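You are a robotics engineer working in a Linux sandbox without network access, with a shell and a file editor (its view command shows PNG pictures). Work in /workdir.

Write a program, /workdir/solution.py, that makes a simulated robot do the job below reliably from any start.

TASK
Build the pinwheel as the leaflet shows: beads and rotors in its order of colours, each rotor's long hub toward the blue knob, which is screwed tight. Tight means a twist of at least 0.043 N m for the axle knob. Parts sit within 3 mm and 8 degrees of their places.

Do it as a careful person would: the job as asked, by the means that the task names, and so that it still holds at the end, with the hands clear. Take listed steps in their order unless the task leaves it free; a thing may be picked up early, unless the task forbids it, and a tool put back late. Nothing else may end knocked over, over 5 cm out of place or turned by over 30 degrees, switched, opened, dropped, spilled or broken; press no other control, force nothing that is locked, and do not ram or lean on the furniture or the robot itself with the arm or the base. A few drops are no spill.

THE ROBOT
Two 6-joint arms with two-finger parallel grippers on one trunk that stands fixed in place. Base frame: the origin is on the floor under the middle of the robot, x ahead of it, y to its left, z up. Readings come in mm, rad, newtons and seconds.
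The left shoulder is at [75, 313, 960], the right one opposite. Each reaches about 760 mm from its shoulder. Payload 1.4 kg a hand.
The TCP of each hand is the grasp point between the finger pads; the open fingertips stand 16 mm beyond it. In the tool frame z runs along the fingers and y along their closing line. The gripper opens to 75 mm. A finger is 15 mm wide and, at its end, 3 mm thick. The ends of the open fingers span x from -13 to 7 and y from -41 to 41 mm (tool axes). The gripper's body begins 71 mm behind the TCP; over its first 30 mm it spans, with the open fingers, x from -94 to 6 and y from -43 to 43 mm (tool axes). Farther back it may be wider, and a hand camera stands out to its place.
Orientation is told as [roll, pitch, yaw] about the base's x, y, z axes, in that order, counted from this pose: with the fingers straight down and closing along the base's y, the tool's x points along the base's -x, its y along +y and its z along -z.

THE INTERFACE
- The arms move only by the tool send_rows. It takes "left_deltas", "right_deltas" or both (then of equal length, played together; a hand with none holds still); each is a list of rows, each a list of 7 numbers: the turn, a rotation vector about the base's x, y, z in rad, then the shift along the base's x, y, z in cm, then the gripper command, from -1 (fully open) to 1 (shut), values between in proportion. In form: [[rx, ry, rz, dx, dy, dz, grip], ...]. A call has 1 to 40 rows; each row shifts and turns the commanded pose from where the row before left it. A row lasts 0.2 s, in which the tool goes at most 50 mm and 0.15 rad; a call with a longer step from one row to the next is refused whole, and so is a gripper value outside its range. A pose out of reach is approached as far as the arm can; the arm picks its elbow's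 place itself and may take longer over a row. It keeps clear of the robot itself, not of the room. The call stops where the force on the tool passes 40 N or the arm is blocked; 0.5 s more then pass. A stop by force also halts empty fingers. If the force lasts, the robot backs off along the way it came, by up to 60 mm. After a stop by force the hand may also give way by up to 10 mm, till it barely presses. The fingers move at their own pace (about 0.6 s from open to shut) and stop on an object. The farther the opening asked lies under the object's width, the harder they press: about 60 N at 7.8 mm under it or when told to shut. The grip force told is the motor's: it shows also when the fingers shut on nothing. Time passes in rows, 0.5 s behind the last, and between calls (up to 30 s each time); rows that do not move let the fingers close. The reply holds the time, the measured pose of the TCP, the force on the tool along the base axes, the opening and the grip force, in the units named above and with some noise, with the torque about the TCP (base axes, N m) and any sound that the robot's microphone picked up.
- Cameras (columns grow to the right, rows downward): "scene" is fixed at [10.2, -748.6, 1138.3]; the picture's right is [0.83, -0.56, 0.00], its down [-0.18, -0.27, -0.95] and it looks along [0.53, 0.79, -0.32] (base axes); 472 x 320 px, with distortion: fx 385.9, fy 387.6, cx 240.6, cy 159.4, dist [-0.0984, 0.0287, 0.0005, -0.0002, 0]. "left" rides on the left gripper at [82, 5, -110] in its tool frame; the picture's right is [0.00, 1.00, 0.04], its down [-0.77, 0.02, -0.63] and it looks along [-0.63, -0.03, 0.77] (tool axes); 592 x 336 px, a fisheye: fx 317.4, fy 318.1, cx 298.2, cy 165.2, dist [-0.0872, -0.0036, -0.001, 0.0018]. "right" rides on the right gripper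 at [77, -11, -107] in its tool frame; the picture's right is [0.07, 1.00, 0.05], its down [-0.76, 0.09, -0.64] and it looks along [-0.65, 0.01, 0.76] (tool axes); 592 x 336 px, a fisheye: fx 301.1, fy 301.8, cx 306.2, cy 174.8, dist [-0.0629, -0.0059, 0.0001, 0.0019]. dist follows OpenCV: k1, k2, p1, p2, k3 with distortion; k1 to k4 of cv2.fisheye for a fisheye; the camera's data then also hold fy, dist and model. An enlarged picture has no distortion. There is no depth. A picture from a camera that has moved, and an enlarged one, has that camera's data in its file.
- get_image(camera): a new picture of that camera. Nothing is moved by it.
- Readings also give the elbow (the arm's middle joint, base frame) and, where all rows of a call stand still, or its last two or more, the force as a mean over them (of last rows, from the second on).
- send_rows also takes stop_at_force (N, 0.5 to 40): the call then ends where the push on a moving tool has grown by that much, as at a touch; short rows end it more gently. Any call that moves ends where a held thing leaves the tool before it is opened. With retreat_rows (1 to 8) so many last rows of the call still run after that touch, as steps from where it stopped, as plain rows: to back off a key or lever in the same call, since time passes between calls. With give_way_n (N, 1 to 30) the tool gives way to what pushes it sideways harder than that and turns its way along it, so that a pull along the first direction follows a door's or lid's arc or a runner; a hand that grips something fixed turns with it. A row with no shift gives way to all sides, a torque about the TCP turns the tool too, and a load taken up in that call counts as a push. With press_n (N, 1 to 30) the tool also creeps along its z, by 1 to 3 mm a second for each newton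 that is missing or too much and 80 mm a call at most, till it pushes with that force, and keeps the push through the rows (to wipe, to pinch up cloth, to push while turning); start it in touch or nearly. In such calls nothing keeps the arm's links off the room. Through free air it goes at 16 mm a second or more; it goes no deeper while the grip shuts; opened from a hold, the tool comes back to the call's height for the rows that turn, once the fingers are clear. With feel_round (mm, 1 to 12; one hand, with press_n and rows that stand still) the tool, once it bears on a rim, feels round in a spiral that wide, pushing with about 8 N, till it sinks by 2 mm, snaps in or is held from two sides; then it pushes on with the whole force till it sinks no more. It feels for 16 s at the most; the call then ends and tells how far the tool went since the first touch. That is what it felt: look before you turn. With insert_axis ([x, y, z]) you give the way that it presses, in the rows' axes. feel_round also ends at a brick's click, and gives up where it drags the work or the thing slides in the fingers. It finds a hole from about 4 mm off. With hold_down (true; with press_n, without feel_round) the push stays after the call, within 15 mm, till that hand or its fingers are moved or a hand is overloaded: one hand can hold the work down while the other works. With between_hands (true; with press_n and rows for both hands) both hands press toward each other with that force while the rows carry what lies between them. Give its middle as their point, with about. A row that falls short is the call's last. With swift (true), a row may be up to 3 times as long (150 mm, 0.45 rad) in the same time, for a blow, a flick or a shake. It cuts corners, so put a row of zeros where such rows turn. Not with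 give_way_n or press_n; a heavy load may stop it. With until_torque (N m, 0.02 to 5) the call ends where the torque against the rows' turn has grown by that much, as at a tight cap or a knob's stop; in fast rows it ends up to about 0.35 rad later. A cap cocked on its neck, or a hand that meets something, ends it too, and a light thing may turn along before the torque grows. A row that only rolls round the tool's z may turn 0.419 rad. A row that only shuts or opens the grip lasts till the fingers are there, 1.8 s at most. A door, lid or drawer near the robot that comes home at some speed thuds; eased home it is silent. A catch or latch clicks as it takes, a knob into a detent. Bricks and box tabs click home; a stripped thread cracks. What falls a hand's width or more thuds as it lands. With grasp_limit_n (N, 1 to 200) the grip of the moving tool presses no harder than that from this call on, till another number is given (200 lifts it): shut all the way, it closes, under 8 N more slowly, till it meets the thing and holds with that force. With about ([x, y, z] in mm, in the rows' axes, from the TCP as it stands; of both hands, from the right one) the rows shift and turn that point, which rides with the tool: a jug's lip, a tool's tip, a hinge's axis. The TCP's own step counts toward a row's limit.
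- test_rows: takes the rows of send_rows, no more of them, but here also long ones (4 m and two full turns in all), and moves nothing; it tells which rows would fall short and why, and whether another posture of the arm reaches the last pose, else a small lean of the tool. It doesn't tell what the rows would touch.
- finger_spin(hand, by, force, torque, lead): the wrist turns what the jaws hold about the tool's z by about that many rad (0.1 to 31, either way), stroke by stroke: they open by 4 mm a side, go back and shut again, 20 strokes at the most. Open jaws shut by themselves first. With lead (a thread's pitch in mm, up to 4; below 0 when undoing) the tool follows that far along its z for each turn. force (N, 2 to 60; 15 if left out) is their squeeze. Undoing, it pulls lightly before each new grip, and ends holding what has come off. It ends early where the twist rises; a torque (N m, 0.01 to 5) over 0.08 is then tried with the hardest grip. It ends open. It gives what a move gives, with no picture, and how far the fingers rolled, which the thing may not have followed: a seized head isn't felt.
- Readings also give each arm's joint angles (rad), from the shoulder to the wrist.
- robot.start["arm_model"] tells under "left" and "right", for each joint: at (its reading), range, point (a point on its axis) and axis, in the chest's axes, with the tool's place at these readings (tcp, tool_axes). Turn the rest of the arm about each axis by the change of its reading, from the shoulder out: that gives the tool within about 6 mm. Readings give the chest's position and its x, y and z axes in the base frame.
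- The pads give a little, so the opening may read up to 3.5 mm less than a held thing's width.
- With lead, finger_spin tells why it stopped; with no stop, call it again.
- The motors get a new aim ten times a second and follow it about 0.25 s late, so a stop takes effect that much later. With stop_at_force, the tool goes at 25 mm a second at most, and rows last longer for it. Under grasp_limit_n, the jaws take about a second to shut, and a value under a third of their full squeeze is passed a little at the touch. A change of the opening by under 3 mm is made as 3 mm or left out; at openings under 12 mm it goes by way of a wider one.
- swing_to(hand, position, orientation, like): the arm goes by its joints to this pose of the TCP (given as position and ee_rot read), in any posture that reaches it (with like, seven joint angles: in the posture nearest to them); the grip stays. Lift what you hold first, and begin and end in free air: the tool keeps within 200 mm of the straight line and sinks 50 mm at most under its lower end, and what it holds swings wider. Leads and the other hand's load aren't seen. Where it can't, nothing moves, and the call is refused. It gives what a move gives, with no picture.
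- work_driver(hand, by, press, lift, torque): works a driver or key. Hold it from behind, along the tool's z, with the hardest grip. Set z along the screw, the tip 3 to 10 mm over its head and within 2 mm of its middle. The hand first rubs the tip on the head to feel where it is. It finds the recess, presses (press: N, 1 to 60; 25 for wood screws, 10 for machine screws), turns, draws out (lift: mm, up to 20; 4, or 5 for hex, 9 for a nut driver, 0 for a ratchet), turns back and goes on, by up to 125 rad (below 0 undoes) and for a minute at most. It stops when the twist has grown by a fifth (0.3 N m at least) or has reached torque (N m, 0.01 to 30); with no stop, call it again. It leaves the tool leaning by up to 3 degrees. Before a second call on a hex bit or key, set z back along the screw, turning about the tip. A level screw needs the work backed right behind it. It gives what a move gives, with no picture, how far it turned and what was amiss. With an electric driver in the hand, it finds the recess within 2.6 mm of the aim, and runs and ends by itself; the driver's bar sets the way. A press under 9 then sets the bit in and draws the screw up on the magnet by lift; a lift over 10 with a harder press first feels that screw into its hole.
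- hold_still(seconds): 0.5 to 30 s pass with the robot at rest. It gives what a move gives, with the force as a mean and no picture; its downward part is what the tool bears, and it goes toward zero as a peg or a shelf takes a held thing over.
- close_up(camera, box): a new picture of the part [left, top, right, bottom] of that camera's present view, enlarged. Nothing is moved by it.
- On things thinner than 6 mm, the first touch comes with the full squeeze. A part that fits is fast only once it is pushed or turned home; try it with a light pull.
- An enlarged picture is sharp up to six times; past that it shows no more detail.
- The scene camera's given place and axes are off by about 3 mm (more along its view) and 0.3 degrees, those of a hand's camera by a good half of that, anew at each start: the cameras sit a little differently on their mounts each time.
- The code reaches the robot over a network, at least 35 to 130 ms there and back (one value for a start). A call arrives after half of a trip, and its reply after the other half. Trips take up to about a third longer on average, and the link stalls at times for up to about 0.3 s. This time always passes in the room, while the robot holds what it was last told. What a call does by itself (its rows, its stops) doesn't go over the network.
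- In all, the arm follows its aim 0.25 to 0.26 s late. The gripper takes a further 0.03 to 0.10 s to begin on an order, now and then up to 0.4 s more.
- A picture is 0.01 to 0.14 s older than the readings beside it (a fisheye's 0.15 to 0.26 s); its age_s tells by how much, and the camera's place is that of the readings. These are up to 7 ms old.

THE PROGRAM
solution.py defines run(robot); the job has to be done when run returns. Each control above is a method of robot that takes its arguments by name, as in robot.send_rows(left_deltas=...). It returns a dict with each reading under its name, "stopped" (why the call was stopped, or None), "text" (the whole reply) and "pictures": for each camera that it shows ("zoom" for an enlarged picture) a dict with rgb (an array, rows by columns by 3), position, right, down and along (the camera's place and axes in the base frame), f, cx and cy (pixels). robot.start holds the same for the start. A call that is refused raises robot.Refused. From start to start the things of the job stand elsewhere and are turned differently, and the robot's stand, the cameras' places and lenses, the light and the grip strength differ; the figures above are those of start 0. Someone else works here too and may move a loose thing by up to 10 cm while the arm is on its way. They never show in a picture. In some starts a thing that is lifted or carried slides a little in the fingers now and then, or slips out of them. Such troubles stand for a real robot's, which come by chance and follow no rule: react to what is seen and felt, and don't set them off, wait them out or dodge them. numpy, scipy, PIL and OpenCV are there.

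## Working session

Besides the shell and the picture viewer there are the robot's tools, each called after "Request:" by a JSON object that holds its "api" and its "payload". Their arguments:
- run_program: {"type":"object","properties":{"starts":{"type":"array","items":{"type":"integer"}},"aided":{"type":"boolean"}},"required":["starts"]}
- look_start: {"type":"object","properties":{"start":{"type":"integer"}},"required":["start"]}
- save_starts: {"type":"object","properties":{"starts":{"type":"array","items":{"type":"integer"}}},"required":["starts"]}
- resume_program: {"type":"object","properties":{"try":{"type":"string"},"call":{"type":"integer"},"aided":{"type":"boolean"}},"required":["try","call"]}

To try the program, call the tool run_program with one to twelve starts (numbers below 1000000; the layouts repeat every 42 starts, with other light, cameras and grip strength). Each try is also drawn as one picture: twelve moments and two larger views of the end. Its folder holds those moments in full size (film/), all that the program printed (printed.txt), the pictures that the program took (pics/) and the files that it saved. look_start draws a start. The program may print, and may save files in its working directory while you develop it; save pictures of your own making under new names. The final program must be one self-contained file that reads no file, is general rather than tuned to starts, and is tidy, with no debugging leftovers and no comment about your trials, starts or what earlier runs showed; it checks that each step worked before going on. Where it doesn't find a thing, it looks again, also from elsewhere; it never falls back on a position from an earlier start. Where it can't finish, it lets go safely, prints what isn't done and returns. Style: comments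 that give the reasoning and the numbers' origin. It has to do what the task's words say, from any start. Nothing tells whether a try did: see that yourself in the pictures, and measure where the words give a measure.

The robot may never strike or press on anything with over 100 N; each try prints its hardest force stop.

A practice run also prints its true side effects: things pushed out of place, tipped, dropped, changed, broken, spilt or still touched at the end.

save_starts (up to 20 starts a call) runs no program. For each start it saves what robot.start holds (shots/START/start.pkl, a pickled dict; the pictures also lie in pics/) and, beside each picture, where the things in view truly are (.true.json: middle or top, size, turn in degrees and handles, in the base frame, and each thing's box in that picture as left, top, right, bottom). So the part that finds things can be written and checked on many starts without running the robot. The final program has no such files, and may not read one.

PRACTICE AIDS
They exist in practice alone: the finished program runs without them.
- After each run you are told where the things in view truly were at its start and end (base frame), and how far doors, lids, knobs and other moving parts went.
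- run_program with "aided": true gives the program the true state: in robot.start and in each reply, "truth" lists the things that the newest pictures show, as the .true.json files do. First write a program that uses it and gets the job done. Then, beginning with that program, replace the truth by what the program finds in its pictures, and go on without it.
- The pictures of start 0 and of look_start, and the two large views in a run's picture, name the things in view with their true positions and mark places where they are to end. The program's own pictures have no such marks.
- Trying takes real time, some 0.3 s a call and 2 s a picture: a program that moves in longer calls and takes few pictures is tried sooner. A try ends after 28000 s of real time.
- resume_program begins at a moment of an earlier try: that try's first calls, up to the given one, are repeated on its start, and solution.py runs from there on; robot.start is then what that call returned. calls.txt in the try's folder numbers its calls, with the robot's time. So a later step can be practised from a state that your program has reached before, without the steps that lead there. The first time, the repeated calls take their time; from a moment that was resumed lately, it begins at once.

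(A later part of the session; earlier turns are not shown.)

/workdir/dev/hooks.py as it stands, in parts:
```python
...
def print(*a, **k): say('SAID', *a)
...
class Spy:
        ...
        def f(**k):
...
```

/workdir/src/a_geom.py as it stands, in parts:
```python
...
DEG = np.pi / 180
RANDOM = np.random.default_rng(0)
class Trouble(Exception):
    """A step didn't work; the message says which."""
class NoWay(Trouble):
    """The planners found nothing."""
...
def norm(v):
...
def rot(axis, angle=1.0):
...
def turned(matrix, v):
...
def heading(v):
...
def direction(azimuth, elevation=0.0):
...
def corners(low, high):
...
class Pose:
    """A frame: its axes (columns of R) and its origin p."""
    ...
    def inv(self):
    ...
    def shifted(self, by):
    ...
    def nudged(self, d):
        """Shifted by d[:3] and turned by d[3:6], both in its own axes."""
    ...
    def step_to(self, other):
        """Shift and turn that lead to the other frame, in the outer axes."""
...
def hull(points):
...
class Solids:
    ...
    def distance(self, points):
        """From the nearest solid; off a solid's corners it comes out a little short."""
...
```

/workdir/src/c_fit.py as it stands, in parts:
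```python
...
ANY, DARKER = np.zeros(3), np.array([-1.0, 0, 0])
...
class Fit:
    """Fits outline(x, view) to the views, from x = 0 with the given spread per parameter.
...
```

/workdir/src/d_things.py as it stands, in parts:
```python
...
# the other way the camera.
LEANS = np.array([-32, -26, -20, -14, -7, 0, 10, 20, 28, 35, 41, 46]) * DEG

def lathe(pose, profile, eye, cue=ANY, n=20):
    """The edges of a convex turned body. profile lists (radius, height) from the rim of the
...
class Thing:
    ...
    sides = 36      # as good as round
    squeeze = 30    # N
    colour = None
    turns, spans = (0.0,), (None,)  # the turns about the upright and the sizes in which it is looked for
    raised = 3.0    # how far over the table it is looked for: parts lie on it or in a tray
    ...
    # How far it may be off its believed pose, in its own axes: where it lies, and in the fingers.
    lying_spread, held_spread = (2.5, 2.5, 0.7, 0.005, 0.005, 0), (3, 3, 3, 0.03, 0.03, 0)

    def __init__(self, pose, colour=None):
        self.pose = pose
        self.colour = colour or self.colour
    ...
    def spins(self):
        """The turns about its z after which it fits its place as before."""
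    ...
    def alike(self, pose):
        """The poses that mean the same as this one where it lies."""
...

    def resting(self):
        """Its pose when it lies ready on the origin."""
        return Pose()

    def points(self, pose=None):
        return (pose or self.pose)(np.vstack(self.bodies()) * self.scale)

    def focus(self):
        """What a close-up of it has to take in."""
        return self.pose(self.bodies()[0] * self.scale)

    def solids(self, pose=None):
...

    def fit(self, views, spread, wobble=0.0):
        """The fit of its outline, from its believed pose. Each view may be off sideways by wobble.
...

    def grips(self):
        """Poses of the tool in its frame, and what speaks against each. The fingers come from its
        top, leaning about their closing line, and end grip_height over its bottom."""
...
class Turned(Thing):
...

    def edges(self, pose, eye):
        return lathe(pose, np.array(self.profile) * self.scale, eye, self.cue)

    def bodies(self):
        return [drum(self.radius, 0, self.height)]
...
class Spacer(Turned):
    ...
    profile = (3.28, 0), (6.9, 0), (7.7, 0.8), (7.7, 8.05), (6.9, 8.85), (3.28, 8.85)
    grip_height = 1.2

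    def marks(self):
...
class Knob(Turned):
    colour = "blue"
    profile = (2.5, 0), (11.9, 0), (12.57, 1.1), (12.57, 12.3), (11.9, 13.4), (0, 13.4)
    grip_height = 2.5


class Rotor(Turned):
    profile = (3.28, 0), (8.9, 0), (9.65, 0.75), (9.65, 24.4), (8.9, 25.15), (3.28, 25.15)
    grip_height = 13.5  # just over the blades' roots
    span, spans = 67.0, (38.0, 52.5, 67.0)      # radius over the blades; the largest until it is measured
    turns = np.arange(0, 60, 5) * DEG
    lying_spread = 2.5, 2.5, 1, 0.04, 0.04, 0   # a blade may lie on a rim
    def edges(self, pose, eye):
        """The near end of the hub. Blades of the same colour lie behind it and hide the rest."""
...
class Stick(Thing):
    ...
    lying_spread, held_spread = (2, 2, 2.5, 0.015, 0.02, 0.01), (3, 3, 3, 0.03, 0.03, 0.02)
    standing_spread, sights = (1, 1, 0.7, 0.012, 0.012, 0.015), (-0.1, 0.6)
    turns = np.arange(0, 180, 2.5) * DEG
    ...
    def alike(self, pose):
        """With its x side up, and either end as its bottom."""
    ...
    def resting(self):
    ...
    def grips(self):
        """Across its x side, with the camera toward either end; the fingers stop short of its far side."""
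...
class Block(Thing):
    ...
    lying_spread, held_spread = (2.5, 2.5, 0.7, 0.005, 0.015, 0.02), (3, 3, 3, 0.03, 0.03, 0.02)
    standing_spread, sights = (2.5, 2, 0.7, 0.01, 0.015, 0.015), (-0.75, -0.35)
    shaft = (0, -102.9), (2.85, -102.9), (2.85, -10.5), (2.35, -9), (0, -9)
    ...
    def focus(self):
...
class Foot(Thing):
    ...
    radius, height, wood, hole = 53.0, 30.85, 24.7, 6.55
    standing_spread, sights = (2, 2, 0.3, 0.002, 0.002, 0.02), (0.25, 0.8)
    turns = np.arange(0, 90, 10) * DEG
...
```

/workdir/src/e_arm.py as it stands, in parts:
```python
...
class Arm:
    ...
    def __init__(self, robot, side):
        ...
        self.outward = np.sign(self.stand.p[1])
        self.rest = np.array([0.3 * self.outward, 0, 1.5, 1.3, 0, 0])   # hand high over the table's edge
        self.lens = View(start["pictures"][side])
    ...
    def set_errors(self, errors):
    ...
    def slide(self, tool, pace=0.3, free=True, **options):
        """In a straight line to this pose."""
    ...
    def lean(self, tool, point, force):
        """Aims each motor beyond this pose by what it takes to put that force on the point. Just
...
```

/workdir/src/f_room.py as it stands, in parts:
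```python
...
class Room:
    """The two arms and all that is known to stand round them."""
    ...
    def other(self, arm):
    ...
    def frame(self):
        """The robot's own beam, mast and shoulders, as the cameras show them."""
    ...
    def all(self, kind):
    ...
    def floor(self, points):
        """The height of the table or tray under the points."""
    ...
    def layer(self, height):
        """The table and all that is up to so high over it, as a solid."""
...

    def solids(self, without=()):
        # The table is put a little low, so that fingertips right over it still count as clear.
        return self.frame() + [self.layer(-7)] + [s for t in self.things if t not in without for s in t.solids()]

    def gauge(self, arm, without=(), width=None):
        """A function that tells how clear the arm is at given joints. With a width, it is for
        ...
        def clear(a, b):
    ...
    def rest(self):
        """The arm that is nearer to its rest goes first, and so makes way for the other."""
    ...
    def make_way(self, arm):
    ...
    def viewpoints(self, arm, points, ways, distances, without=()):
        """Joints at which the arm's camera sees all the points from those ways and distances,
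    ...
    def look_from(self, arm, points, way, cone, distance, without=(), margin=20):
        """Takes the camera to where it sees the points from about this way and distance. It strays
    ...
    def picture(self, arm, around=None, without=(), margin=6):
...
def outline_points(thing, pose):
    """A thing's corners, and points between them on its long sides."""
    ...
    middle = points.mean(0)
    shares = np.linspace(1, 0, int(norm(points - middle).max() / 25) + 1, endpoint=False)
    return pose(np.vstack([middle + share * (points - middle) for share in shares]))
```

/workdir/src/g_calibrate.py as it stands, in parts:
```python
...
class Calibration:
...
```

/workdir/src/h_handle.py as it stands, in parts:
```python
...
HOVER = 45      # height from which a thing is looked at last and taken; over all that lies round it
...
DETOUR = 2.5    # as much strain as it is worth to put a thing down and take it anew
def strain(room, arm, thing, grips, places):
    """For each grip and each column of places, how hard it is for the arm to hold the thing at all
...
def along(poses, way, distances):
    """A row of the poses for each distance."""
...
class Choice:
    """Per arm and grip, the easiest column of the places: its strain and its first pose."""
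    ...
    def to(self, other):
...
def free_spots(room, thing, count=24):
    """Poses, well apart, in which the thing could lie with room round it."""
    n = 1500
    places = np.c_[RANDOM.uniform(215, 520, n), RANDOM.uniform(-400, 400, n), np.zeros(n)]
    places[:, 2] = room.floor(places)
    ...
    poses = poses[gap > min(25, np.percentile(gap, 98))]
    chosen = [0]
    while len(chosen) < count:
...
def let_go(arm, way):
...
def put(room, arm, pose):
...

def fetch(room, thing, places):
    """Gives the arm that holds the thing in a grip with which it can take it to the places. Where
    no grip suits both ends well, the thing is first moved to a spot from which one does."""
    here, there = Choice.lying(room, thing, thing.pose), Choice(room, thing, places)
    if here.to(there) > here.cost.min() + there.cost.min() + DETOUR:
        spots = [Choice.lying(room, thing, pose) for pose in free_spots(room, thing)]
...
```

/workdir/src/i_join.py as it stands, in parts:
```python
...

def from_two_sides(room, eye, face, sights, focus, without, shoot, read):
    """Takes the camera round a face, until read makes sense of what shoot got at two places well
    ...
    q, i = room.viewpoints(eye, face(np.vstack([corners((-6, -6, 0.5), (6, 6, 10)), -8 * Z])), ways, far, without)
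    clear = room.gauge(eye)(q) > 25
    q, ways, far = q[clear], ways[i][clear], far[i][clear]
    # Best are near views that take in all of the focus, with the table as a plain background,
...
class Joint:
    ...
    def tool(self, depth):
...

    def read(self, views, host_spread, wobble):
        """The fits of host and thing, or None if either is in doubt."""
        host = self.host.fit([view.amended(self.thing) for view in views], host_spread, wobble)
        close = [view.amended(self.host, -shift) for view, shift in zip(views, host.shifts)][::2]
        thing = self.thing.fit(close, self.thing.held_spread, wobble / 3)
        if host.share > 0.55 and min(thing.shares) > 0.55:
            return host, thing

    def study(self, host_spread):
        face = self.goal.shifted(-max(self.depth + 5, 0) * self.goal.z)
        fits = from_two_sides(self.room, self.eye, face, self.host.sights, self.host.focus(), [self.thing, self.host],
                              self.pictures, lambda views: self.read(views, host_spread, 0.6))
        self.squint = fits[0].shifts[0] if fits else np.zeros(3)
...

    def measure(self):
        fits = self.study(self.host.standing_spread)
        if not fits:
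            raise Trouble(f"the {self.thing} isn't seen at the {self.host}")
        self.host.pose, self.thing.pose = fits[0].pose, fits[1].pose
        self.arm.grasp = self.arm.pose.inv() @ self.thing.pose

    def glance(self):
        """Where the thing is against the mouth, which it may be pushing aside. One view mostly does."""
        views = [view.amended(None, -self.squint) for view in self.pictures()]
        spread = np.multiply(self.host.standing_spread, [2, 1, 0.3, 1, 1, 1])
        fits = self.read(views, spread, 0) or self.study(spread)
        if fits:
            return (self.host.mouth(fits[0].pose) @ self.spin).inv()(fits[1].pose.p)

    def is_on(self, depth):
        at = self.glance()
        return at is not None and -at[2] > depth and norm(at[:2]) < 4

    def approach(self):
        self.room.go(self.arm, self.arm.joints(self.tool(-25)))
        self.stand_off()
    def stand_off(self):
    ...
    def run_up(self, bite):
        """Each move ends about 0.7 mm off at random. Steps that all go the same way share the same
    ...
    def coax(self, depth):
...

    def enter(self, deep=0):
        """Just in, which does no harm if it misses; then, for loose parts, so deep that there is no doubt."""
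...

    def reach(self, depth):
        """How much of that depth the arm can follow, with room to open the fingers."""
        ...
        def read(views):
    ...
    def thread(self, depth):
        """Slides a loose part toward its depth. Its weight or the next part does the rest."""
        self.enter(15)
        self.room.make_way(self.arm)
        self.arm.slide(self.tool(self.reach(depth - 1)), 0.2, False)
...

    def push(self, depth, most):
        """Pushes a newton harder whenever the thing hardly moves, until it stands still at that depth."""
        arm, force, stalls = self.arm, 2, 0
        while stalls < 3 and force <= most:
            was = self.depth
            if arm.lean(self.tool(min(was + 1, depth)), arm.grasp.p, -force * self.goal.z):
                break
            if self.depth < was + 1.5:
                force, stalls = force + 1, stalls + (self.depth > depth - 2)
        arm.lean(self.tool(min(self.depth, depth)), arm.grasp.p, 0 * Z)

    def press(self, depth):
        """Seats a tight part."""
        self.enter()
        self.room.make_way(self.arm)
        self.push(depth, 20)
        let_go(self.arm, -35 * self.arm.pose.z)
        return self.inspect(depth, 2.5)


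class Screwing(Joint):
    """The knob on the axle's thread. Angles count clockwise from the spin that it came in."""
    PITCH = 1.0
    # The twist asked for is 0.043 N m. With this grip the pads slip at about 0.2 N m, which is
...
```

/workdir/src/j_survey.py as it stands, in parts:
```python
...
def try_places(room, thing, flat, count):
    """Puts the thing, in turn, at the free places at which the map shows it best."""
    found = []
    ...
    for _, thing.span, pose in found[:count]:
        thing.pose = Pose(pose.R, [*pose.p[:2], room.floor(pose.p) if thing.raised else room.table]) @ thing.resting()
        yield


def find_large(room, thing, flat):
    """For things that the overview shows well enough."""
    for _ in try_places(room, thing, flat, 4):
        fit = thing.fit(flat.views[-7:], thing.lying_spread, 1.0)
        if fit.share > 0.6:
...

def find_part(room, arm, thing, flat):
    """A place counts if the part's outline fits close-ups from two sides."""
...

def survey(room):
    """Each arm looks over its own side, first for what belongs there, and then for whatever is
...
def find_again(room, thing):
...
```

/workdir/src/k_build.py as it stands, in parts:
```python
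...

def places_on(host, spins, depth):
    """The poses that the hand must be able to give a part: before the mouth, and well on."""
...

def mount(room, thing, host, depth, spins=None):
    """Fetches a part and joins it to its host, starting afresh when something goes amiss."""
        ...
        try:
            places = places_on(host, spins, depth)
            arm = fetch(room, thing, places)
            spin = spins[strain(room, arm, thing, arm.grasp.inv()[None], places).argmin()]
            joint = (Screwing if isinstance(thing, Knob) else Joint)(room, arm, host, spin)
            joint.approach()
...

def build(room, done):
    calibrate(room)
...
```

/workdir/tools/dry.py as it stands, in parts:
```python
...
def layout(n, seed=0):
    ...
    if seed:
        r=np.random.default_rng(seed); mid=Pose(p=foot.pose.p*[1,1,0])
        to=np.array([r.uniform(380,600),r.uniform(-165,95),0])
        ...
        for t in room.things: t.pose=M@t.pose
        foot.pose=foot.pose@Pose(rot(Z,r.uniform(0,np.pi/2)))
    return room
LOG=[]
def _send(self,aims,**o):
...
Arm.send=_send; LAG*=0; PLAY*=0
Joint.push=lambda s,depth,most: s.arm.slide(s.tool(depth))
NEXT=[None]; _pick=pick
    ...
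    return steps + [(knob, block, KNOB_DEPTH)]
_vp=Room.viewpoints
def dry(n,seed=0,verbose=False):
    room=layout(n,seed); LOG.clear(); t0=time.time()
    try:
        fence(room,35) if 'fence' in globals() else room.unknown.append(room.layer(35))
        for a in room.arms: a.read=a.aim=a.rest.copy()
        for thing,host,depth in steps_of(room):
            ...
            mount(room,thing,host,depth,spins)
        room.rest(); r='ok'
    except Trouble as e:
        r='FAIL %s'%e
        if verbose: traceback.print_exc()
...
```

```bash
cd /workdir && python - <<'E'
exec(open('tools/ed.py').read())
# ---- things
sub('src/d_things.py',"35, 41, 46]) * DEG","35, 41, 46, 49]) * DEG")
sub('src/d_things.py','''    def edges(self, pose, eye):
        return lathe(pose, np.array(self.profile) * self.scale, eye, self.cue)
''','''    def edges(self, pose, eye):
        """A white side in the shade may be darker than what is behind it."""
        return lathe(pose, np.array(self.profile) * self.scale, eye, ANY if self.colour == "white" else self.cue)
''')
between('src/d_things.py','    def fit(self, views, spread, wobble=0.0):','    def grips(self):\n        """Poses of the tool','''    def fit(self, views, spread, wobble=0.0, pivot=Pose()):
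        """The fit of its outline, from its believed pose; the spread is about the pivot, in its own
        frame. Each view may be off sideways by wobble. The new pose, and how far the outline lies
        off it in each view, are kept in the fit."""
        def pose(x):
            return self.pose @ pivot.nudged(x) @ pivot.inv()

        def shift(x, view):
            return view.pose.R[:, :2] @ x[7 + 2 * views.index(view):][:2]

        def outline(x, view):
            return self.edges(pose(x).shifted(shift(x, view)) @ Pose(np.diag(1 + x[6] * (X + Y))), view.pose.p)

        fit = Fit(outline, [*spread, self.swell] + [wobble] * 2 * len(views), views)
        fit.pose, fit.shifts = pose(fit.x), [shift(fit.x, view) for view in views]
        return fit

''')
sub('src/d_things.py',"standing_spread, sights = (2.5, 2, 0.7, 0.01, 0.015, 0.015), (-0.75, -0.35)","standing_spread = 2.5, 2, 0.7, 0.01, 0.015, 0.015")
sub('src/d_things.py',"standing_spread, sights = (1, 1, 0.7, 0.012, 0.012, 0.015), (-0.1, 0.6)","standing_spread, sights = (1, 1, 0.7, 0.012, 0.012, 0.015), (0.25, 0.8)")
sub('src/d_things.py',"standing_spread, sights = (2, 2, 0.3, 0.002, 0.002, 0.02), (0.25, 0.8)","standing_spread = 2, 2, 0.3, 0.002, 0.002, 0.02")
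sub('src/d_things.py','''(3, 3, 3, 0.03, 0.03, 0)

    def __init__''','''(3, 3, 3, 0.03, 0.03, 0)
    sights = -0.1, 0.6  # from where its fitting is best watched: sines of the angle over the host's mouth

    def __init__''')
sub('src/d_things.py',"    grip_height = 1.2\n","    grip_height, sights = 1.2, (-0.6, -0.05)\n")
sub('src/d_things.py',"    grip_height = 2.5\n","    grip_height, sights = 2.5, (-0.6, -0.05)\n")
sub('src/d_things.py',"    grip_height = 13.5  # just over the blades' roots\n","    grip_height = 13.5      # just over the blades' roots\n    sights = -0.75, -0.33   # from the side, the blades hide the hub's end\n")
# ---- arm / room
sub('src/e_arm.py',"np.array([0.3 * self.outward, 0, 1.5, 1.3, 0, 0])   # hand","np.array([0, 0, 1.5, 1.3, 0, 0])    # hand")
sub('src/f_room.py','''    def solids(self, without=()):
        # The table is put a little low, so that fingertips right over it still count as clear.
        return self.frame() + [self.layer(-7)] + [s for t in self.things if t not in without for s in t.solids()]
''','''    def elbow_room(self, arm):
        """How far from the robot's middle its side is surely free of walls. The table reaches at
        least 580 mm to either side of the foot, and a little beyond whatever lies on it."""
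        return max((arm.outward * t.pose.p[1] + (580 if isinstance(t, Foot) else 90) for t in self.things), default=600)

    def solids(self, without=()):
        walls = [hull(corners((-900, self.elbow_room(arm), 0), (2000, 2000, 2000)) * [1, arm.outward, 1]) for arm in self.arms]
        # The table is put a little low, so that fingertips right over it still count as clear.
        return self.frame() + walls + [self.layer(-7)] + [s for t in self.things if t not in without for s in t.solids()]
''')
sub('src/g_calibrate.py','''    room.rest()
    for arm in room.arms:
        calibration.tour''','''    for arm in room.arms:   # a resting arm is less in the other's way when it is turned outward
        arm.rest[0] = arm.outward * np.clip((room.elbow_room(arm) - 420) / 330, 0, 0.3)
    room.rest()
    for arm in room.arms:
        calibration.tour''')
# ---- handling
sub('src/h_handle.py','''def fetch(room, thing, places):
    """Gives the arm that holds the thing in a grip with which it can take it to the places. Where
    no grip suits both ends well, the thing is first moved to a spot from which one does."""
    here, there = Choice.lying(room, thing, thing.pose), Choice(room, thing, places)
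''','''def fetch(room, thing, there):
    """Gives the arm that holds the thing in a grip with which it can take it there. Where no grip
    suits both ends well, the thing is first moved to a spot from which one does."""
    here = Choice.lying(room, thing, thing.pose)
''')
between('src/i_join.py','def from_two_sides','    clear = room.gauge(eye)(q) > 25','''def sightlines(room, eye, face, sights, without):
    """Joints, ways and distances from which the camera sees a face. sights are the least and the
    greatest sine of its angle over the face."""
    n = 6000
    ways = turned(face.R, direction(RANDOM.uniform(-np.pi, np.pi, n), np.arcsin(RANDOM.uniform(*sights, n))))
    far = 150 + 320 * RANDOM.uniform(size=n) ** 2
    q, i = room.viewpoints(eye, face(np.vstack([corners((-6, -6, 0.5), (6, 6, 10)), -4 * Z])), ways, far, without)
    return q, ways[i], far[i]


def from_two_sides(room, eye, face, sights, focus, without, shoot, read):
    """Takes the camera round a face, until read makes sense of what shoot got at two places well
    apart. The newest pictures come first."""
    q, ways, far = sightlines(room, eye, face, sights, without)
''')
sub('src/i_join.py',"q[clear], ways[i][clear], far[i][clear]","q[clear], ways[clear], far[clear]")
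sub('src/i_join.py',"face, self.host.sights, self.host.focus()","face, self.thing.sights, self.host.focus()")
between('src/k_build.py','def places_on','def mount','''def places_on(host, thing, spins, depth):
    """The poses that the hand must be able to give a part: before the mouth, and well on."""
    mouth = host.mouth()
    places = along(mouth @ spins, mouth.z, [25, 0, -min(depth, 80 if mouth.z[2] > 0.9 else 45)])
    return places @ Pose(rot(Z, [[0], [0], [-thing.stroke]]))


def choice_at(room, host, thing, spins, depth):
    """An arm suits the worse the fewer places the other one has to watch from."""
    there = Choice(room, thing, places_on(host, thing, spins, depth))
    for cost, arm in zip(there.cost, room.arms):
        cost += 150 / (1 + len(sightlines(room, room.other(arm), host.mouth(), thing.sights, [thing, host])[0]))
    return there


def axle_spin(room, block, stick):
    """The block fits the square stick in four ways. This is the one that suits the arms best."""
    lying, costs = block.pose, []
    for k in range(4):
        trips = [(Choice.lying(room, block, lying), choice_at(room, stick, block, stick.spins()[[k]], BLOCK_DEPTH))]
        block.pose = stick.mouth().shifted(-BLOCK_DEPTH * Z) @ stick.spins()[k]
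        trips += [(Choice.lying(room, part, part.pose), choice_at(room, block, part, part.spins(), part.height + 15))
                  for part in room.all((Spacer, Rotor, Knob))]
        block.pose = lying
        costs.append(sum(min(a.to(b), a.cost.min() + b.cost.min() + DETOUR, 100) for a, b in trips))
    return stick.spins()[[np.argmin(costs)]]


''')
sub('src/k_build.py','''            places = places_on(host, spins, depth)
            arm = fetch(room, thing, places)
            spin = spins[strain(room, arm, thing, arm.grasp.inv()[None], places).argmin()]
''','''            arm = fetch(room, thing, choice_at(room, host, thing, spins, depth))
            spin = spins[strain(room, arm, thing, arm.grasp.inv()[None], places_on(host, thing, spins, depth)).argmin()]
''')
sub('src/d_things.py',"    squeeze = 30    # N\n","    squeeze = 30    # N\n    stroke = 0.0    # how far the hand must be able to turn it in its place\n")
sub('src/d_things.py','''    colour = "blue"\n''','''    colour, stroke = "blue", 90 * DEG\n''')
sub('tools/dry.py',"""        fence(room,35) if 'fence' in globals() else room.unknown.append(room.layer(35))
        for a in room.arms: a.read""","""        room.unknown=[room.layer(35)]
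        for a in room.arms: a.rest[0]=a.outward * np.clip((room.elbow_room(a) - 420) / 330, 0, 0.3); a.read""")
sub('tools/dry.py',"_vp=Room.viewpoints","""_r=Room.route
def _route(self,arm,goal,margin):
    try: return _r(self,arm,goal,margin)
    except NoWay:
        w=[f.name for f in traceback.extract_stack()][-5:-1]
        if 'go_to_first' in w: LOG.append('x')
        else: print('NOWAY',w,arm.side,(arm.q/DEG).round(),(goal/DEG).round(),self.gauge(arm)(np.array([arm.q,goal])).round(),'other',(self.other(arm).q/DEG).round())
        raise
Room.route=_route""")
sub('tools/dry.py',"        foot.pose=foot.pose@Pose(rot(Z,r.uniform(0,np.pi/2)))\n","        foot.pose=foot.pose@Pose(rot(Z,r.uniform(0,np.pi/2)))\n        for a in room.arms: a.set_errors(r.normal(size=17)*Calibration.ARM*0.8)\n")
sub('tools/dry.py',"room=layout(n,seed); LOG.clear()","RANDOM.bit_generator.state=np.random.default_rng(seed).bit_generator.state; room=layout(n,seed); LOG.clear()")
E
cat > tools/dryall.sh <<'E'
export OMP_NUM_THREADS=1 OPENBLAS_NUM_THREADS=1
cd /workdir; s=$1
python tools/dry.py $(for i in 0 1 2 3 4 5 6 7 8 9; do echo $i:$s; done) > /tmp/a.txt 2>&1 & python tools/dry.py $(for i in 10 11 12 13 14 15 16 17 18 19; do echo $i:$s; done) > /tmp/b.txt 2>&1; wait; cat /tmp/a.txt /tmp/b.txt > /tmp/dry$s.txt
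E
bash tools/dryall.sh 0; sed 's/|[a-z]* /|/g' /tmp/dry0.txt
```

```text
0 0 [577.  -6.] ok 51s |l1.8 r1.7 |l3.7 |l3.2 |l3.1 |-163° l1.2 r2.4 |l1.3 r2.6 |r2.8 |r2.3 |r2.5 |l3.8 r3.6 |r2.6 arc -25 115
1 0 [411. -30.] ok 50s |l1.8 |l1.8 |l2.0 |l2.1 |-134° r2.4 |l11.6 r2.5 |r2.0 |r2.2 |r2.1 |r1.5 r3.1 |r2.3 arc -29 90
2 0 [418. -98.] ok 37s |r1.7 |l2.5 |l2.1 |r1.9 |-119° r2.5 |r12.3 |r1.7 |r1.7 |r1.8 |r4.5 |r2.9 arc -14 20
3 0 [527. -79.] ok 49s |r2.3 |l2.5 |l2.4 |l2.6 |-138° l1.2 r2.2 |r3.8 |r2.3 |r1.9 |r1.9 |r3.7 |r2.7 arc -59 95
4 0 [524.  51.] ok 52s |l2.4 |l2.4 |l2.2 |l1.9 |-122° l1.3 r2.3 |l1.4 r2.2 |r2.3 |r1.6 |r1.7 |l1.3 r3.2 |r3.4 arc -14 115
5 0 [485.  85.] ok 54s |l3.0 |l1.8 |l2.0 |l1.8 |-111° l1.1 r2.9 |l1.2 r2.1 |r2.1 |r1.6 |r1.6 |r4.8 |r3.5 r1.9 arc -59 110
6 0 [ 553. -158.] ok 45s |r4.2 |l1.8 r2.0 |l1.0 r2.4 |l1.0 r3.0 |-174° r2.5 |l4.4 |r2.7 |r2.7 |r3.0 |r4.1 |r3.1 arc -10 115
7 0 [587. -46.] ok 36s |l2.8 |l4.0 |l3.6 |r2.7 |-150° l1.1 r2.3 |r2.8 |r3.2 |r2.0 |r2.2 |r6.4 |r1.3 r2.3 arc -59 105
8 0 [ 571. -159.] ok 36s |l1.7 l1.6 |r3.7 |l1.1 r2.3 |l1.0 r2.3 |-113° r2.8 |r2.4 |r1.9 |r1.9 |r1.8 |r3.4 |r2.3 arc -25 105
9 0 [560. -10.] ok 44s |l2.1 |l3.0 |l3.1 |l3.0 |-159° l1.0 r2.3 |r4.5 |r2.1 |r2.1 |r2.1 |l7.1 r3.4 |r2.3 arc -20 115
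10 0 [465. -66.] ok 58s |l1.6 |l2.5 |l2.2 |l2.3 |121° l2.0 |l2.3 |r1.1 l1.7 |r2.3 l1.6 |r0.8 l1.8 |l3.5 |r1.7 l1.9 arc -20 115
11 0 [ 475. -106.] ok 42s |l2.7 |l5.3 |l2.4 |r1.9 |-118° l1.0 r2.2 |r2.9 |r1.8 |r1.8 |r2.0 |r3.8 |r2.4 arc -29 95
12 0 [ 379. -117.] ok 41s |r1.7 |l2.1 |l2.3 |l2.3 |127° r2.6 |l2.1 |r0.9 l1.8 |r1.1 l1.9 |l3.8 |l3.2 |r1.2 l2.2 arc -59 100
13 0 [459. -72.] ok 43s |l2.0 |l2.7 |l2.4 |l2.7 |-82° l2.3 |r2.8 |r2.0 |r2.1 |r2.1 |r7.5 |r3.3 arc 0 85
14 0 [399. -72.] ok 48s |l1.5 |l2.2 |l2.1 |l2.0 |-128° r2.5 |l1.3 r2.7 |r2.0 |r2.0 |r1.9 |r4.1 |r3.0 arc -10 95
15 0 [ 451. -118.] ok 43s |r2.2 |l2.3 |l2.4 |l2.5 x |-157° r2.0 |l3.8 |r2.4 |r2.3 |r2.2 |l4.4 |r1.5 r2.4 arc -29 115
16 0 [478.   0.] ok 42s |l1.5 |l2.0 |l1.9 |l1.9 |-107° l1.3 r2.4 |r4.2 |r1.8 |r1.7 |r1.7 |r3.7 |r3.6 arc -25 110
17 0 [503.  67.] ok 42s |l2.5 |l1.9 |l2.1 |l2.2 |-85° l2.6 |r4.1 |r1.9 |r1.7 |r1.8 |l1.2 r3.2 |r4.6 arc 0 100
18 0 [512.  55.] ok 40s |l2.0 |l1.9 |l2.0 |l2.2 |-103° l1.1 r4.0 |r2.9 |r2.0 |r1.7 |r1.8 |r3.9 |r1.4 r2.0 arc -95 110
19 0 [461.  12.] ok 49s |l2.1 |l2.0 |l2.2 x |l2.2 |-115° l1.4 r2.0 |r3.4 |r1.7 |r1.8 |r1.7 |r4.3 |r2.7 arc -40 110
```

```bash
cd /workdir && cat > /tmp/t.py <<'E'
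import pickle,sys,numpy as np
np.set_printoptions(precision=2,suppress=True,linewidth=200)
L=pickle.load(open(f'/workdir/runs/{sys.argv[1]}/log.pkl','rb')); a,b=int(sys.argv[3]),int(sys.argv[4])
for v in L['views']:
    if a<=v['n']<=b:
        print(v['n'],v['side'],[(t['centre'],t['yaw'],t['tilt'],t['foot_top_z']) for t in v['truth'] or [] if sys.argv[2] in t['name']],[(k[:9],f[1].round(),f[0][:,2],round(f[2],2)) for k,f in v['fits'].items() if sys.argv[2].split()[-1] in k])
E
python /tmp/t.py 041_start11 "axle block" 300 340 | sed 's/np.float64//g;s/array//g'; python /tmp/t.py 041_start5 "square stick" 168 206| sed 's/np.float64//g;s/array//g'
```

```text
301 left [([422.0, 93.0, 756.0], 84.0, 90, [742.0, 771.0])] [('brown blo', ([377.,  98., 742.]), ([ 0.01, -0.  ,  1.  ]), (0.85))]
318 right [([363.0, -123.0, 746.0], 21.0, 98, [722.0, 770.0])] [('brown blo', ([350., -74., 738.]), ([ 0.01, -0.03,  1.  ]), (0.88))]
327 left [([430.0, -81.0, 944.0], -118.0, 98, [920.0, 967.0])] [('brown blo', ([ 481., -106.,  936.]), ([-0.05,  0.02,  1.  ]), (0.36))]
328 left [([430.0, -81.0, 944.0], -118.0, 98, [920.0, 967.0])] []
330 left [([430.0, -81.0, 944.0], -118.0, 98, [920.0, 967.0])] [('brown blo', ([ 484., -107.,  935.]), ([-0.14,  0.02,  0.99]), (0.64))]
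331 left [([430.0, -81.0, 944.0], -118.0, 98, [920.0, 967.0])] []
333 left [([430.0, -81.0, 944.0], -118.0, 98, [920.0, 967.0])] [('brown blo', ([ 481., -106.,  937.]), ([-0.05,  0.04,  1.  ]), (0.35))]
334 left [([430.0, -81.0, 944.0], -118.0, 98, [920.0, 967.0])] []
337 left [([430.0, -81.0, 944.0], -118.0, 98, [920.0, 967.0])] [('brown blo', ([ 484., -107.,  935.]), ([-0.14,  0.02,  0.99]), (0.64))]
338 left [([430.0, -81.0, 944.0], -118.0, 98, [920.0, 967.0])] []
168 left [([477.0, 258.0, 753.0], -81.0, 90, [748.0, 759.0])] []
170 left [([477.0, 258.0, 753.0], -81.0, 90, [748.0, 759.0])] [('wooden st', ([400., 239., 752.]), ([0.99, 0.15, 0.  ]), (0.97))]
182 left [([455.0, 349.0, 760.0], -160.0, 99, [741.0, 779.0])] [('wooden st', ([501., 258., 750.]), ([-0.34,  0.94, -0.04]), (0.93))]
193 right [([472.0, 90.0, 864.0], 72.0, 7, [774.0, 955.0])] [('wooden st', ([495.,  82., 773.]), ([ 0.11, -0.05,  0.99]), (0.53))]
194 right [([472.0, 90.0, 864.0], 72.0, 7, [774.0, 955.0])] []
196 right [([472.0, 90.0, 864.0], 71.0, 7, [774.0, 955.0])] [('wooden st', ([486.,  80., 772.]), ([ 0.1 , -0.04,  0.99]), (0.49))]
197 right [([472.0, 90.0, 864.0], 71.0, 7, [774.0, 955.0])] []
199 right [([472.0, 90.0, 864.0], 71.0, 7, [774.0, 955.0])] [('wooden st', ([492.,  79., 769.]), ([-0.01, -0.  ,  1.  ]), (0.29))]
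200 right [([472.0, 90.0, 864.0], 71.0, 7, [774.0, 955.0])] []
202 right [([472.0, 90.0, 864.0], 71.0, 7, [774.0, 955.0])] [('wooden st', ([494.,  82., 767.]), ([0.04, 0.06, 1.  ]), (0.47))]
203 right [([472.0, 90.0, 864.0], 71.0, 7, [774.0, 955.0])] []
205 right [([472.0, 90.0, 864.0], 71.0, 7, [774.0, 955.0])] [('wooden st', ([494.,  82., 767.]), ([0.04, 0.06, 1.  ]), (0.47))]
206 right [([472.0, 90.0, 864.0], 71.0, 7, [774.0, 955.0])] []
```

```bash
cd /workdir && python - <<'E'
exec(open('tools/ed.py').read())
sub('src/d_things.py','''    def resting(self):
        """Its pose when it lies ready on the origin."""
        return Pose()
''','''    def resting(self):
        """Its pose when it lies ready on the origin."""
        return Pose()

    def lies(self):
        """The poses in which it may be found there, the likeliest first."""
        return [self.resting()]
''')
sub('src/d_things.py','''    def focus(self):
        return self.points()
''','''    def resting(self):
        """Off its fork it tips over the cube's edge until the axle's end is down."""
        edge = Pose(p=self.radius * self.scale * X)
        return edge @ Pose(rot(Y, 8.7 * DEG)) @ edge.inv()

    def lies(self):
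        return [Pose(), self.resting()]

    def focus(self):
        return self.points()
''')
sub('src/f_room.py',"int(norm(points - middle).max() / 25) + 1","int(norm(points - middle).max() / 15) + 1")
between('src/h_handle.py','    n = 1500\n    places','    chosen = [0]','''    n = 4000
    places = np.c_[RANDOM.uniform(215, 560, n), RANDOM.uniform(-450, 450, n), np.zeros(n)]
    places[:, 2] = room.floor(places)
    poses = Pose(rot(Z, RANDOM.uniform(-np.pi, np.pi, n)), places) @ thing.resting()
    # The table's edge isn't known, but there is table all over between the things on it.
    table = Solids([hull(np.vstack([t.points() for t in room.all((Tray, Foot))]))])
    others = Solids([s for t in room.things if t is not thing for s in t.solids()])
    gap = np.full(n, np.inf)
    for points in outline_points(thing, poses).swapaxes(0, 1):
        points[:, 2] = room.table + 12  # a level at which rims and rests are met
        gap = np.minimum(gap, np.where(table.distance(points) > 0, -100, others.distance(points)))
    poses = poses[gap >= min(25, np.sort(gap)[-count])]
''')
# survey
sub('src/j_survey.py','''    """Puts the thing, in turn, at the free places at which the map shows it best."""''','''    """The free places at which the map shows the thing best; it is given the size seen there."""''')
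sub('src/j_survey.py','''        thing.pose = Pose(pose.R, [*pose.p[:2], room.floor(pose.p) if thing.raised else room.table]) @ thing.resting()
        yield
''','''        yield Pose(pose.R, [*pose.p[:2], room.floor(pose.p) if thing.raised else room.table])
''')
sub('src/j_survey.py','''    for _ in try_places(room, thing, flat, 4):
        fit =''','''    for thing.pose in try_places(room, thing, flat, 4):
        fit =''')
between('src/j_survey.py','def find_part','def survey','''def fit_lying(thing, place, views):
    """The best fit among the ways that it may lie in at this place."""
    fits = []
    for lie in thing.lies():
        thing.pose = place @ lie
        fits.append(thing.fit(views, np.multiply(thing.lying_spread, 2), 0.7))
    return max(fits, key=lambda fit: fit.score)


def find_part(room, arm, thing, flat):
    """A place counts if the part's outline fits close-ups from two sides."""
    for place in try_places(room, thing, flat, 4):
        thing.pose = place @ thing.lies()[0]
        views, back, focus = [], heading(arm.stand.p - place.p), thing.focus()
        for side in (-1, 1):
            try:
                room.look_from(arm, focus, direction(back + side, 62 * DEG), 0.25, 190, room.all(Tray) + [thing])
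            except NoWay:
                break
            views.append(room.picture(arm, focus, [thing], 25))
            fit = fit_lying(thing, place, views)
            if min(fit.shares) < 0.6:
                break
        else:
            thing.pose, thing.spans = fit.pose, [thing.span]
            return True
    return False


''')
# joint
between('src/i_join.py','    def read(self, views, host_spread, wobble):','    def study','''    def read(self, views, host_spread, wobble):
        """The fits of host and thing, or None if either is in doubt."""
        host = self.host.fit([view.amended(self.thing) for view in views], host_spread, wobble)
        close = [view.amended(self.host, -shift) for view, shift in zip(views, host.shifts)][::2]
        thing = self.thing.fit(close, self.thing.held_spread, wobble / 3)
        if len(close) > 1 and min(thing.shares) < 0.8:  # it may have slid or swivelled between the pads
            slid = self.thing.fit(close, (5, 2, 5, 0.02, 0.12, 0.02), wobble / 3, self.arm.grasp.inv() @ Pose(p=8 * Z))
            thing = slid if slid.score > 1.1 * thing.score else thing
        if host.share > 0.55 and min(thing.shares) > 0.55:
            return host, thing

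''')
between('src/i_join.py','    def measure(self):','    def glance','''    def measure(self):
        """A large correction moves the wrist, with errors of its own, and so calls for another look."""
        for _ in range(3):
            fits = self.study(self.host.standing_spread)
            if not fits:
                raise Trouble(f"the {self.thing} isn't seen at the {self.host}")
            step = self.thing.pose.step_to(fits[1].pose)
            self.host.pose, self.thing.pose = fits[0].pose, fits[1].pose
            self.arm.grasp = self.arm.pose.inv() @ self.thing.pose
            if norm(step[:3]) < 7 and norm(step[3:]) < 4 * DEG:
                return
            self.stand_off()

''')
between('src/i_join.py','    def is_on(self, depth):','    def approach','''    def is_on(self, depth):
        """A part that rides on the rim is off the middle, and only seems a little deep."""
        at = self.glance()
        return at is not None and norm(at[:2]) < 4 and -at[2] > max(depth, 0.3 + 0.5 * norm(at[:2]))

''')
between('src/i_join.py','    def enter(self, deep=0):','    def reach','''    def enter(self, least, go_on):
        """Just in, which does no harm if it misses; then go_on takes it so deep that there is no doubt."""
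        for _ in range(8):
            self.measure()
            self.run_up(3.5)
            if self.coax(least) and go_on():
                return
            self.stand_off()
        raise Trouble(f"the {self.thing} doesn't go onto the {self.host}")

''')
sub('src/i_join.py','''        self.enter(15)
''','''        def go_on():
            self.arm.slide(self.tool(15), 0.1, False)
            return self.coax(11.5)

        self.enter(1.2, go_on)
''')
between('src/i_join.py','    def push(self, depth, most):','        let_go(self.arm, -35','''    def push(self, depth, most):
        """Pushes a newton harder whenever the thing hardly moves, until it stands still at that
        depth. Tells whether the hand got there."""
        arm, force, stalls = self.arm, 2, 0
        while stalls < 3 and force <= most:
            was = self.depth
            if arm.lean(self.tool(min(was + 1, depth)), arm.grasp.p, -force * self.goal.z):
                break
            if self.depth < was + 1.5:
                force, stalls = force + 1, stalls + (self.depth > depth - 2)
            if force > 10 and self.depth < 4:   # on the rim after all
                break
        arm.lean(self.tool(min(self.depth, depth)), arm.grasp.p, 0 * Z)
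        return self.depth > depth - 5

    def press(self, depth):
        """Seats a tight part."""
        def go_on():
            self.room.make_way(self.arm)
            return self.push(depth, 25)

        self.enter(0.6, go_on)
''')
between('src/k_build.py','def mount','def build','''def set_down(room, arm):
    """Puts what the arm holds on a free spot, as it lies there by itself."""
    thing = arm.held
    spots = [thing.alike(pose) for pose in free_spots(room, thing)]
    spots = Pose(np.concatenate([s.R for s in spots]), np.concatenate([s.p for s in spots]))
    cost = strain(room, arm, thing, arm.grasp.inv()[None], along(spots, Z, [0, HOVER]))
    if not np.isfinite(cost.min()):
        raise NoWay(f"no place to put the {thing} down")
    put(room, arm, spots[cost.argmin()])


def join(room, thing, host, depth, spins):
    arm = fetch(room, thing, choice_at(room, host, thing, spins, depth))
    spin = spins[strain(room, arm, thing, arm.grasp.inv()[None], places_on(host, thing, spins, depth)).argmin()]
    joint = (Screwing if isinstance(thing, Knob) else Joint)(room, arm, host, spin)
    joint.approach()
    if not (joint.screw if isinstance(thing, Knob) else joint.thread if isinstance(thing, Turned) else joint.press)(depth):
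        raise Trouble(f"the {thing} isn't home")


def mount(room, thing, host, depth, spins=None):
    """Fetches a part and joins it to its host, starting afresh when something goes amiss."""
    for _ in range(4):
        try:
            return join(room, thing, host, depth * Thing.scale, spins or thing.spins())
        except Trouble as trouble:
            holders = [arm for arm in room.arms if arm.held]
            if not holders and not isinstance(trouble, Lost):
                raise
            print(f"{trouble}; starting that step afresh")
            if holders:
                set_down(room, holders[0])
            else:
                find_again(room, thing)
    raise Trouble(f"the {thing} couldn't be fitted")


''')
E
bash tools/dryall.sh 1; sed 's/|[a-z]* /|/g' /tmp/dry1.txt | cut -c1-260
```

```text
the wooden stick doesn't go onto the brown foot; starting that step afresh
the wooden stick doesn't go onto the brown foot; starting that step afresh
the wooden stick doesn't go onto the brown foot; starting that step afresh
the wooden stick doesn't go onto the brown foot; starting that step afresh
0 1 [526.  47.] FAIL the wooden stick couldn't be fitted 27s |l2.3 l1.5 l1.6 l1.6
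the wooden stick doesn't go onto the brown foot; starting that step afresh
the wooden stick doesn't go onto the brown foot; starting that step afresh
the wooden stick doesn't go onto the brown foot; starting that step afresh
the wooden stick doesn't go onto the brown foot; starting that step afresh
1 1 [460.  37.] FAIL the wooden stick couldn't be fitted 29s |l1.6 l1.6 l1.6 l1.8
the wooden stick doesn't go onto the brown foot; starting that step afresh
the wooden stick doesn't go onto the brown foot; starting that step afresh
the wooden stick doesn't go onto the brown foot; starting that step afresh
the wooden stick doesn't go onto the brown foot; starting that step afresh
2 1 [463.  10.] FAIL the wooden stick couldn't be fitted 30s |r3.2 r2.1 r1.9 r1.8
the wooden stick doesn't go onto the brown foot; starting that step afresh
the wooden stick doesn't go onto the brown foot; starting that step afresh
the wooden stick doesn't go onto the brown foot; starting that step afresh
the wooden stick doesn't go onto the brown foot; starting that step afresh
3 1 [506.  18.] FAIL the wooden stick couldn't be fitted 34s |l1.7 l1.7 l1.6 l1.6
the wooden stick doesn't go onto the brown foot; starting that step afresh
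the wooden stick doesn't go onto the brown foot; starting that step afresh
the wooden stick doesn't go onto the brown foot; starting that step afresh
the wooden stick doesn't go onto the brown foot; starting that step afresh
4 1 [505.  70.] FAIL the wooden stick couldn't be fitted 30s |l2.1 l2.1 l1.7 l1.7
the wooden stick doesn't go onto the brown foot; starting that step afresh
the wooden stick doesn't go onto the brown foot; starting that step afresh
the wooden stick doesn't go onto the brown foot; starting that step afresh
the wooden stick doesn't go onto the brown foot; starting that step afresh
5 1 [490.  83.] FAIL the wooden stick couldn't be fitted 28s |l1.3 l1.6 l1.9 l1.9 l1.9
the wooden stick doesn't go onto the brown foot; starting that step afresh
the wooden stick doesn't go onto the brown foot; starting that step afresh
the wooden stick doesn't go onto the brown foot; starting that step afresh
the wooden stick doesn't go onto the brown foot; starting that step afresh
6 1 [517. -14.] FAIL the wooden stick couldn't be fitted 35s |l3.0 l2.4 l2.3 l1.6
the wooden stick doesn't go onto the brown foot; starting that step afresh
the wooden stick doesn't go onto the brown foot; starting that step afresh
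the wooden stick doesn't go onto the brown foot; starting that step afresh
the wooden stick doesn't go onto the brown foot; starting that step afresh
7 1 [530.  31.] FAIL the wooden stick couldn't be fitted 25s |l1.6 l1.7 l1.7 l1.6
the wooden stick doesn't go onto the brown foot; starting that step afresh
the wooden stick doesn't go onto the brown foot; starting that step afresh
the wooden stick doesn't go onto the brown foot; starting that step afresh
the wooden stick doesn't go onto the brown foot; starting that step afresh
8 1 [524. -14.] FAIL the wooden stick couldn't be fitted 25s |l3.1 l1.5 l1.5 l1.5
the wooden stick doesn't go onto the brown foot; starting that step afresh
the wooden stick doesn't go onto the brown foot; starting that step afresh
the wooden stick doesn't go onto the brown foot; starting that step afresh
the wooden stick doesn't go onto the brown foot; starting that step afresh
9 1 [520.  45.] FAIL the wooden stick couldn't be fitted 22s |l1.7 l1.6 l1.6 l1.6
the wooden stick doesn't go onto the brown foot; starting that step afresh
the wooden stick doesn't go onto the brown foot; starting that step afresh
the wooden stick doesn't go onto the brown foot; starting that step afresh
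the wooden stick doesn't go onto the brown foot; starting that step afresh
10 1 [482.  23.] FAIL the wooden stick couldn't be fitted 38s |l1.6 l1.6 l1.6 l1.6
the wooden stick doesn't go onto the brown foot; starting that step afresh
the wooden stick doesn't go onto the brown foot; starting that step afresh
the wooden stick doesn't go onto the brown foot; starting that step afresh
the wooden stick doesn't go onto the brown foot; starting that step afresh
11 1 [486.   7.] FAIL the wooden stick couldn't be fitted 28s |r2.5 r2.0 r1.6 r1.7
the wooden stick doesn't go onto the brown foot; starting that step afresh
the wooden stick doesn't go onto the brown foot; starting that step afresh
the wooden stick doesn't go onto the brown foot; starting that step afresh
the wooden stick doesn't go onto the brown foot; starting that step afresh
12 1 [447.   2.] FAIL the wooden stick couldn't be fitted 24s |l1.4 l1.7 l1.8 l1.7
the wooden stick doesn't go onto the brown foot; starting that step afresh
the wooden stick doesn't go onto the brown foot; starting that step afresh
the wooden stick doesn't go onto the brown foot; starting that step afresh
the wooden stick doesn't go onto the brown foot; starting that step afresh
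13 1 [479.  20.] FAIL the wooden stick couldn't be fitted 28s |l2.0 l1.5 l1.5 l1.4
the wooden stick doesn't go onto the brown foot; starting that step afresh
the wooden stick doesn't go onto the brown foot; starting that step afresh
the wooden stick doesn't go onto the brown foot; starting that step afresh
the wooden stick doesn't go onto the brown foot; starting that step afresh
14 1 [455.  20.] FAIL the wooden stick couldn't be fitted 32s |l1.8 l1.5 l1.7 l1.6
the wooden stick doesn't go onto the brown foot; starting that step afresh
the wooden stick doesn't go onto the brown foot; starting that step afresh
the wooden stick doesn't go onto the brown foot; starting that step afresh
the wooden stick doesn't go onto the brown foot; starting that step afresh
15 1 [476.   2.] FAIL the wooden stick couldn't be fitted 32s |l1.7 l1.5 l1.5 l1.5
the wooden stick doesn't go onto the brown foot; starting that step afresh
the wooden stick doesn't go onto the brown foot; starting that step afresh
the wooden stick doesn't go onto the brown foot; starting that step afresh
the wooden stick doesn't go onto the brown foot; starting that step afresh
16 1 [487.  49.] FAIL the wooden stick couldn't be fitted 34s |r3.5 x r1.6 r1.5 r1.5
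the wooden stick doesn't go onto the brown foot; starting that step afresh
the wooden stick doesn't go onto the brown foot; starting that step afresh
the wooden stick doesn't go onto the brown foot; starting that step afresh
the wooden stick doesn't go onto the brown foot; starting that step afresh
17 1 [497.  76.] FAIL the wooden stick couldn't be fitted 39s |l1.7 l1.5 l1.5 l1.5
the wooden stick doesn't go onto the brown foot; starting that step afresh
the wooden stick doesn't go onto the brown foot; starting that step afresh
the wooden stick doesn't go onto the brown foot; starting that step afresh
the wooden stick doesn't go onto the brown foot; starting that step afresh
18 1 [500.  71.] FAIL the wooden stick couldn't be fitted 24s |l2.1 l1.7 l1.7 l1.7
the wooden stick doesn't go onto the brown foot; starting that step afresh
the wooden stick doesn't go onto the brown foot; starting that step afresh
the wooden stick doesn't go onto the brown foot; starting that step afresh
the wooden stick doesn't go onto the brown foot; starting that step afresh
19 1 [480.  54.] FAIL the wooden stick couldn't be fitted 29s |l3.0 l1.6 l1.8 l1.6
```

```bash
cd /workdir && python - <<'E'
exec(open('tools/ed.py').read())
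sub('tools/dry.py',"s.arm.slide(s.tool(depth))","s.arm.slide(s.tool(depth)) or True")
sub('tools/dry.py',"r=np.random.default_rng(seed);","r=np.random.default_rng(seed*100+n);")
E
bash tools/dryall.sh 1; grep -v " ok " /tmp/dry1.txt | sed 's/|[a-z]* /|/g' | cut -c1-260; grep -o "arc.*" /tmp/dry1.txt | tr '\n' ';'; python tools/build.py hooks full
```

```text
17 1 [545. -48.] FAIL no grip suits the brown block 18s |l1.3 l1.9 |l2.3 |l2.5 |l2.5 |-141°
arc -20 115;arc -40 115;arc -5 100;arc -55 100;arc -14 115;arc -10 100;arc -25 115;arc -50 115;arc -10 115;arc -50 110;arc -5 95;arc -55 100;arc -59 100;arc -25 90;arc -55 95;arc 0 90;arc -25 115;arc -5 95;arc -5 115;2133 lines
```

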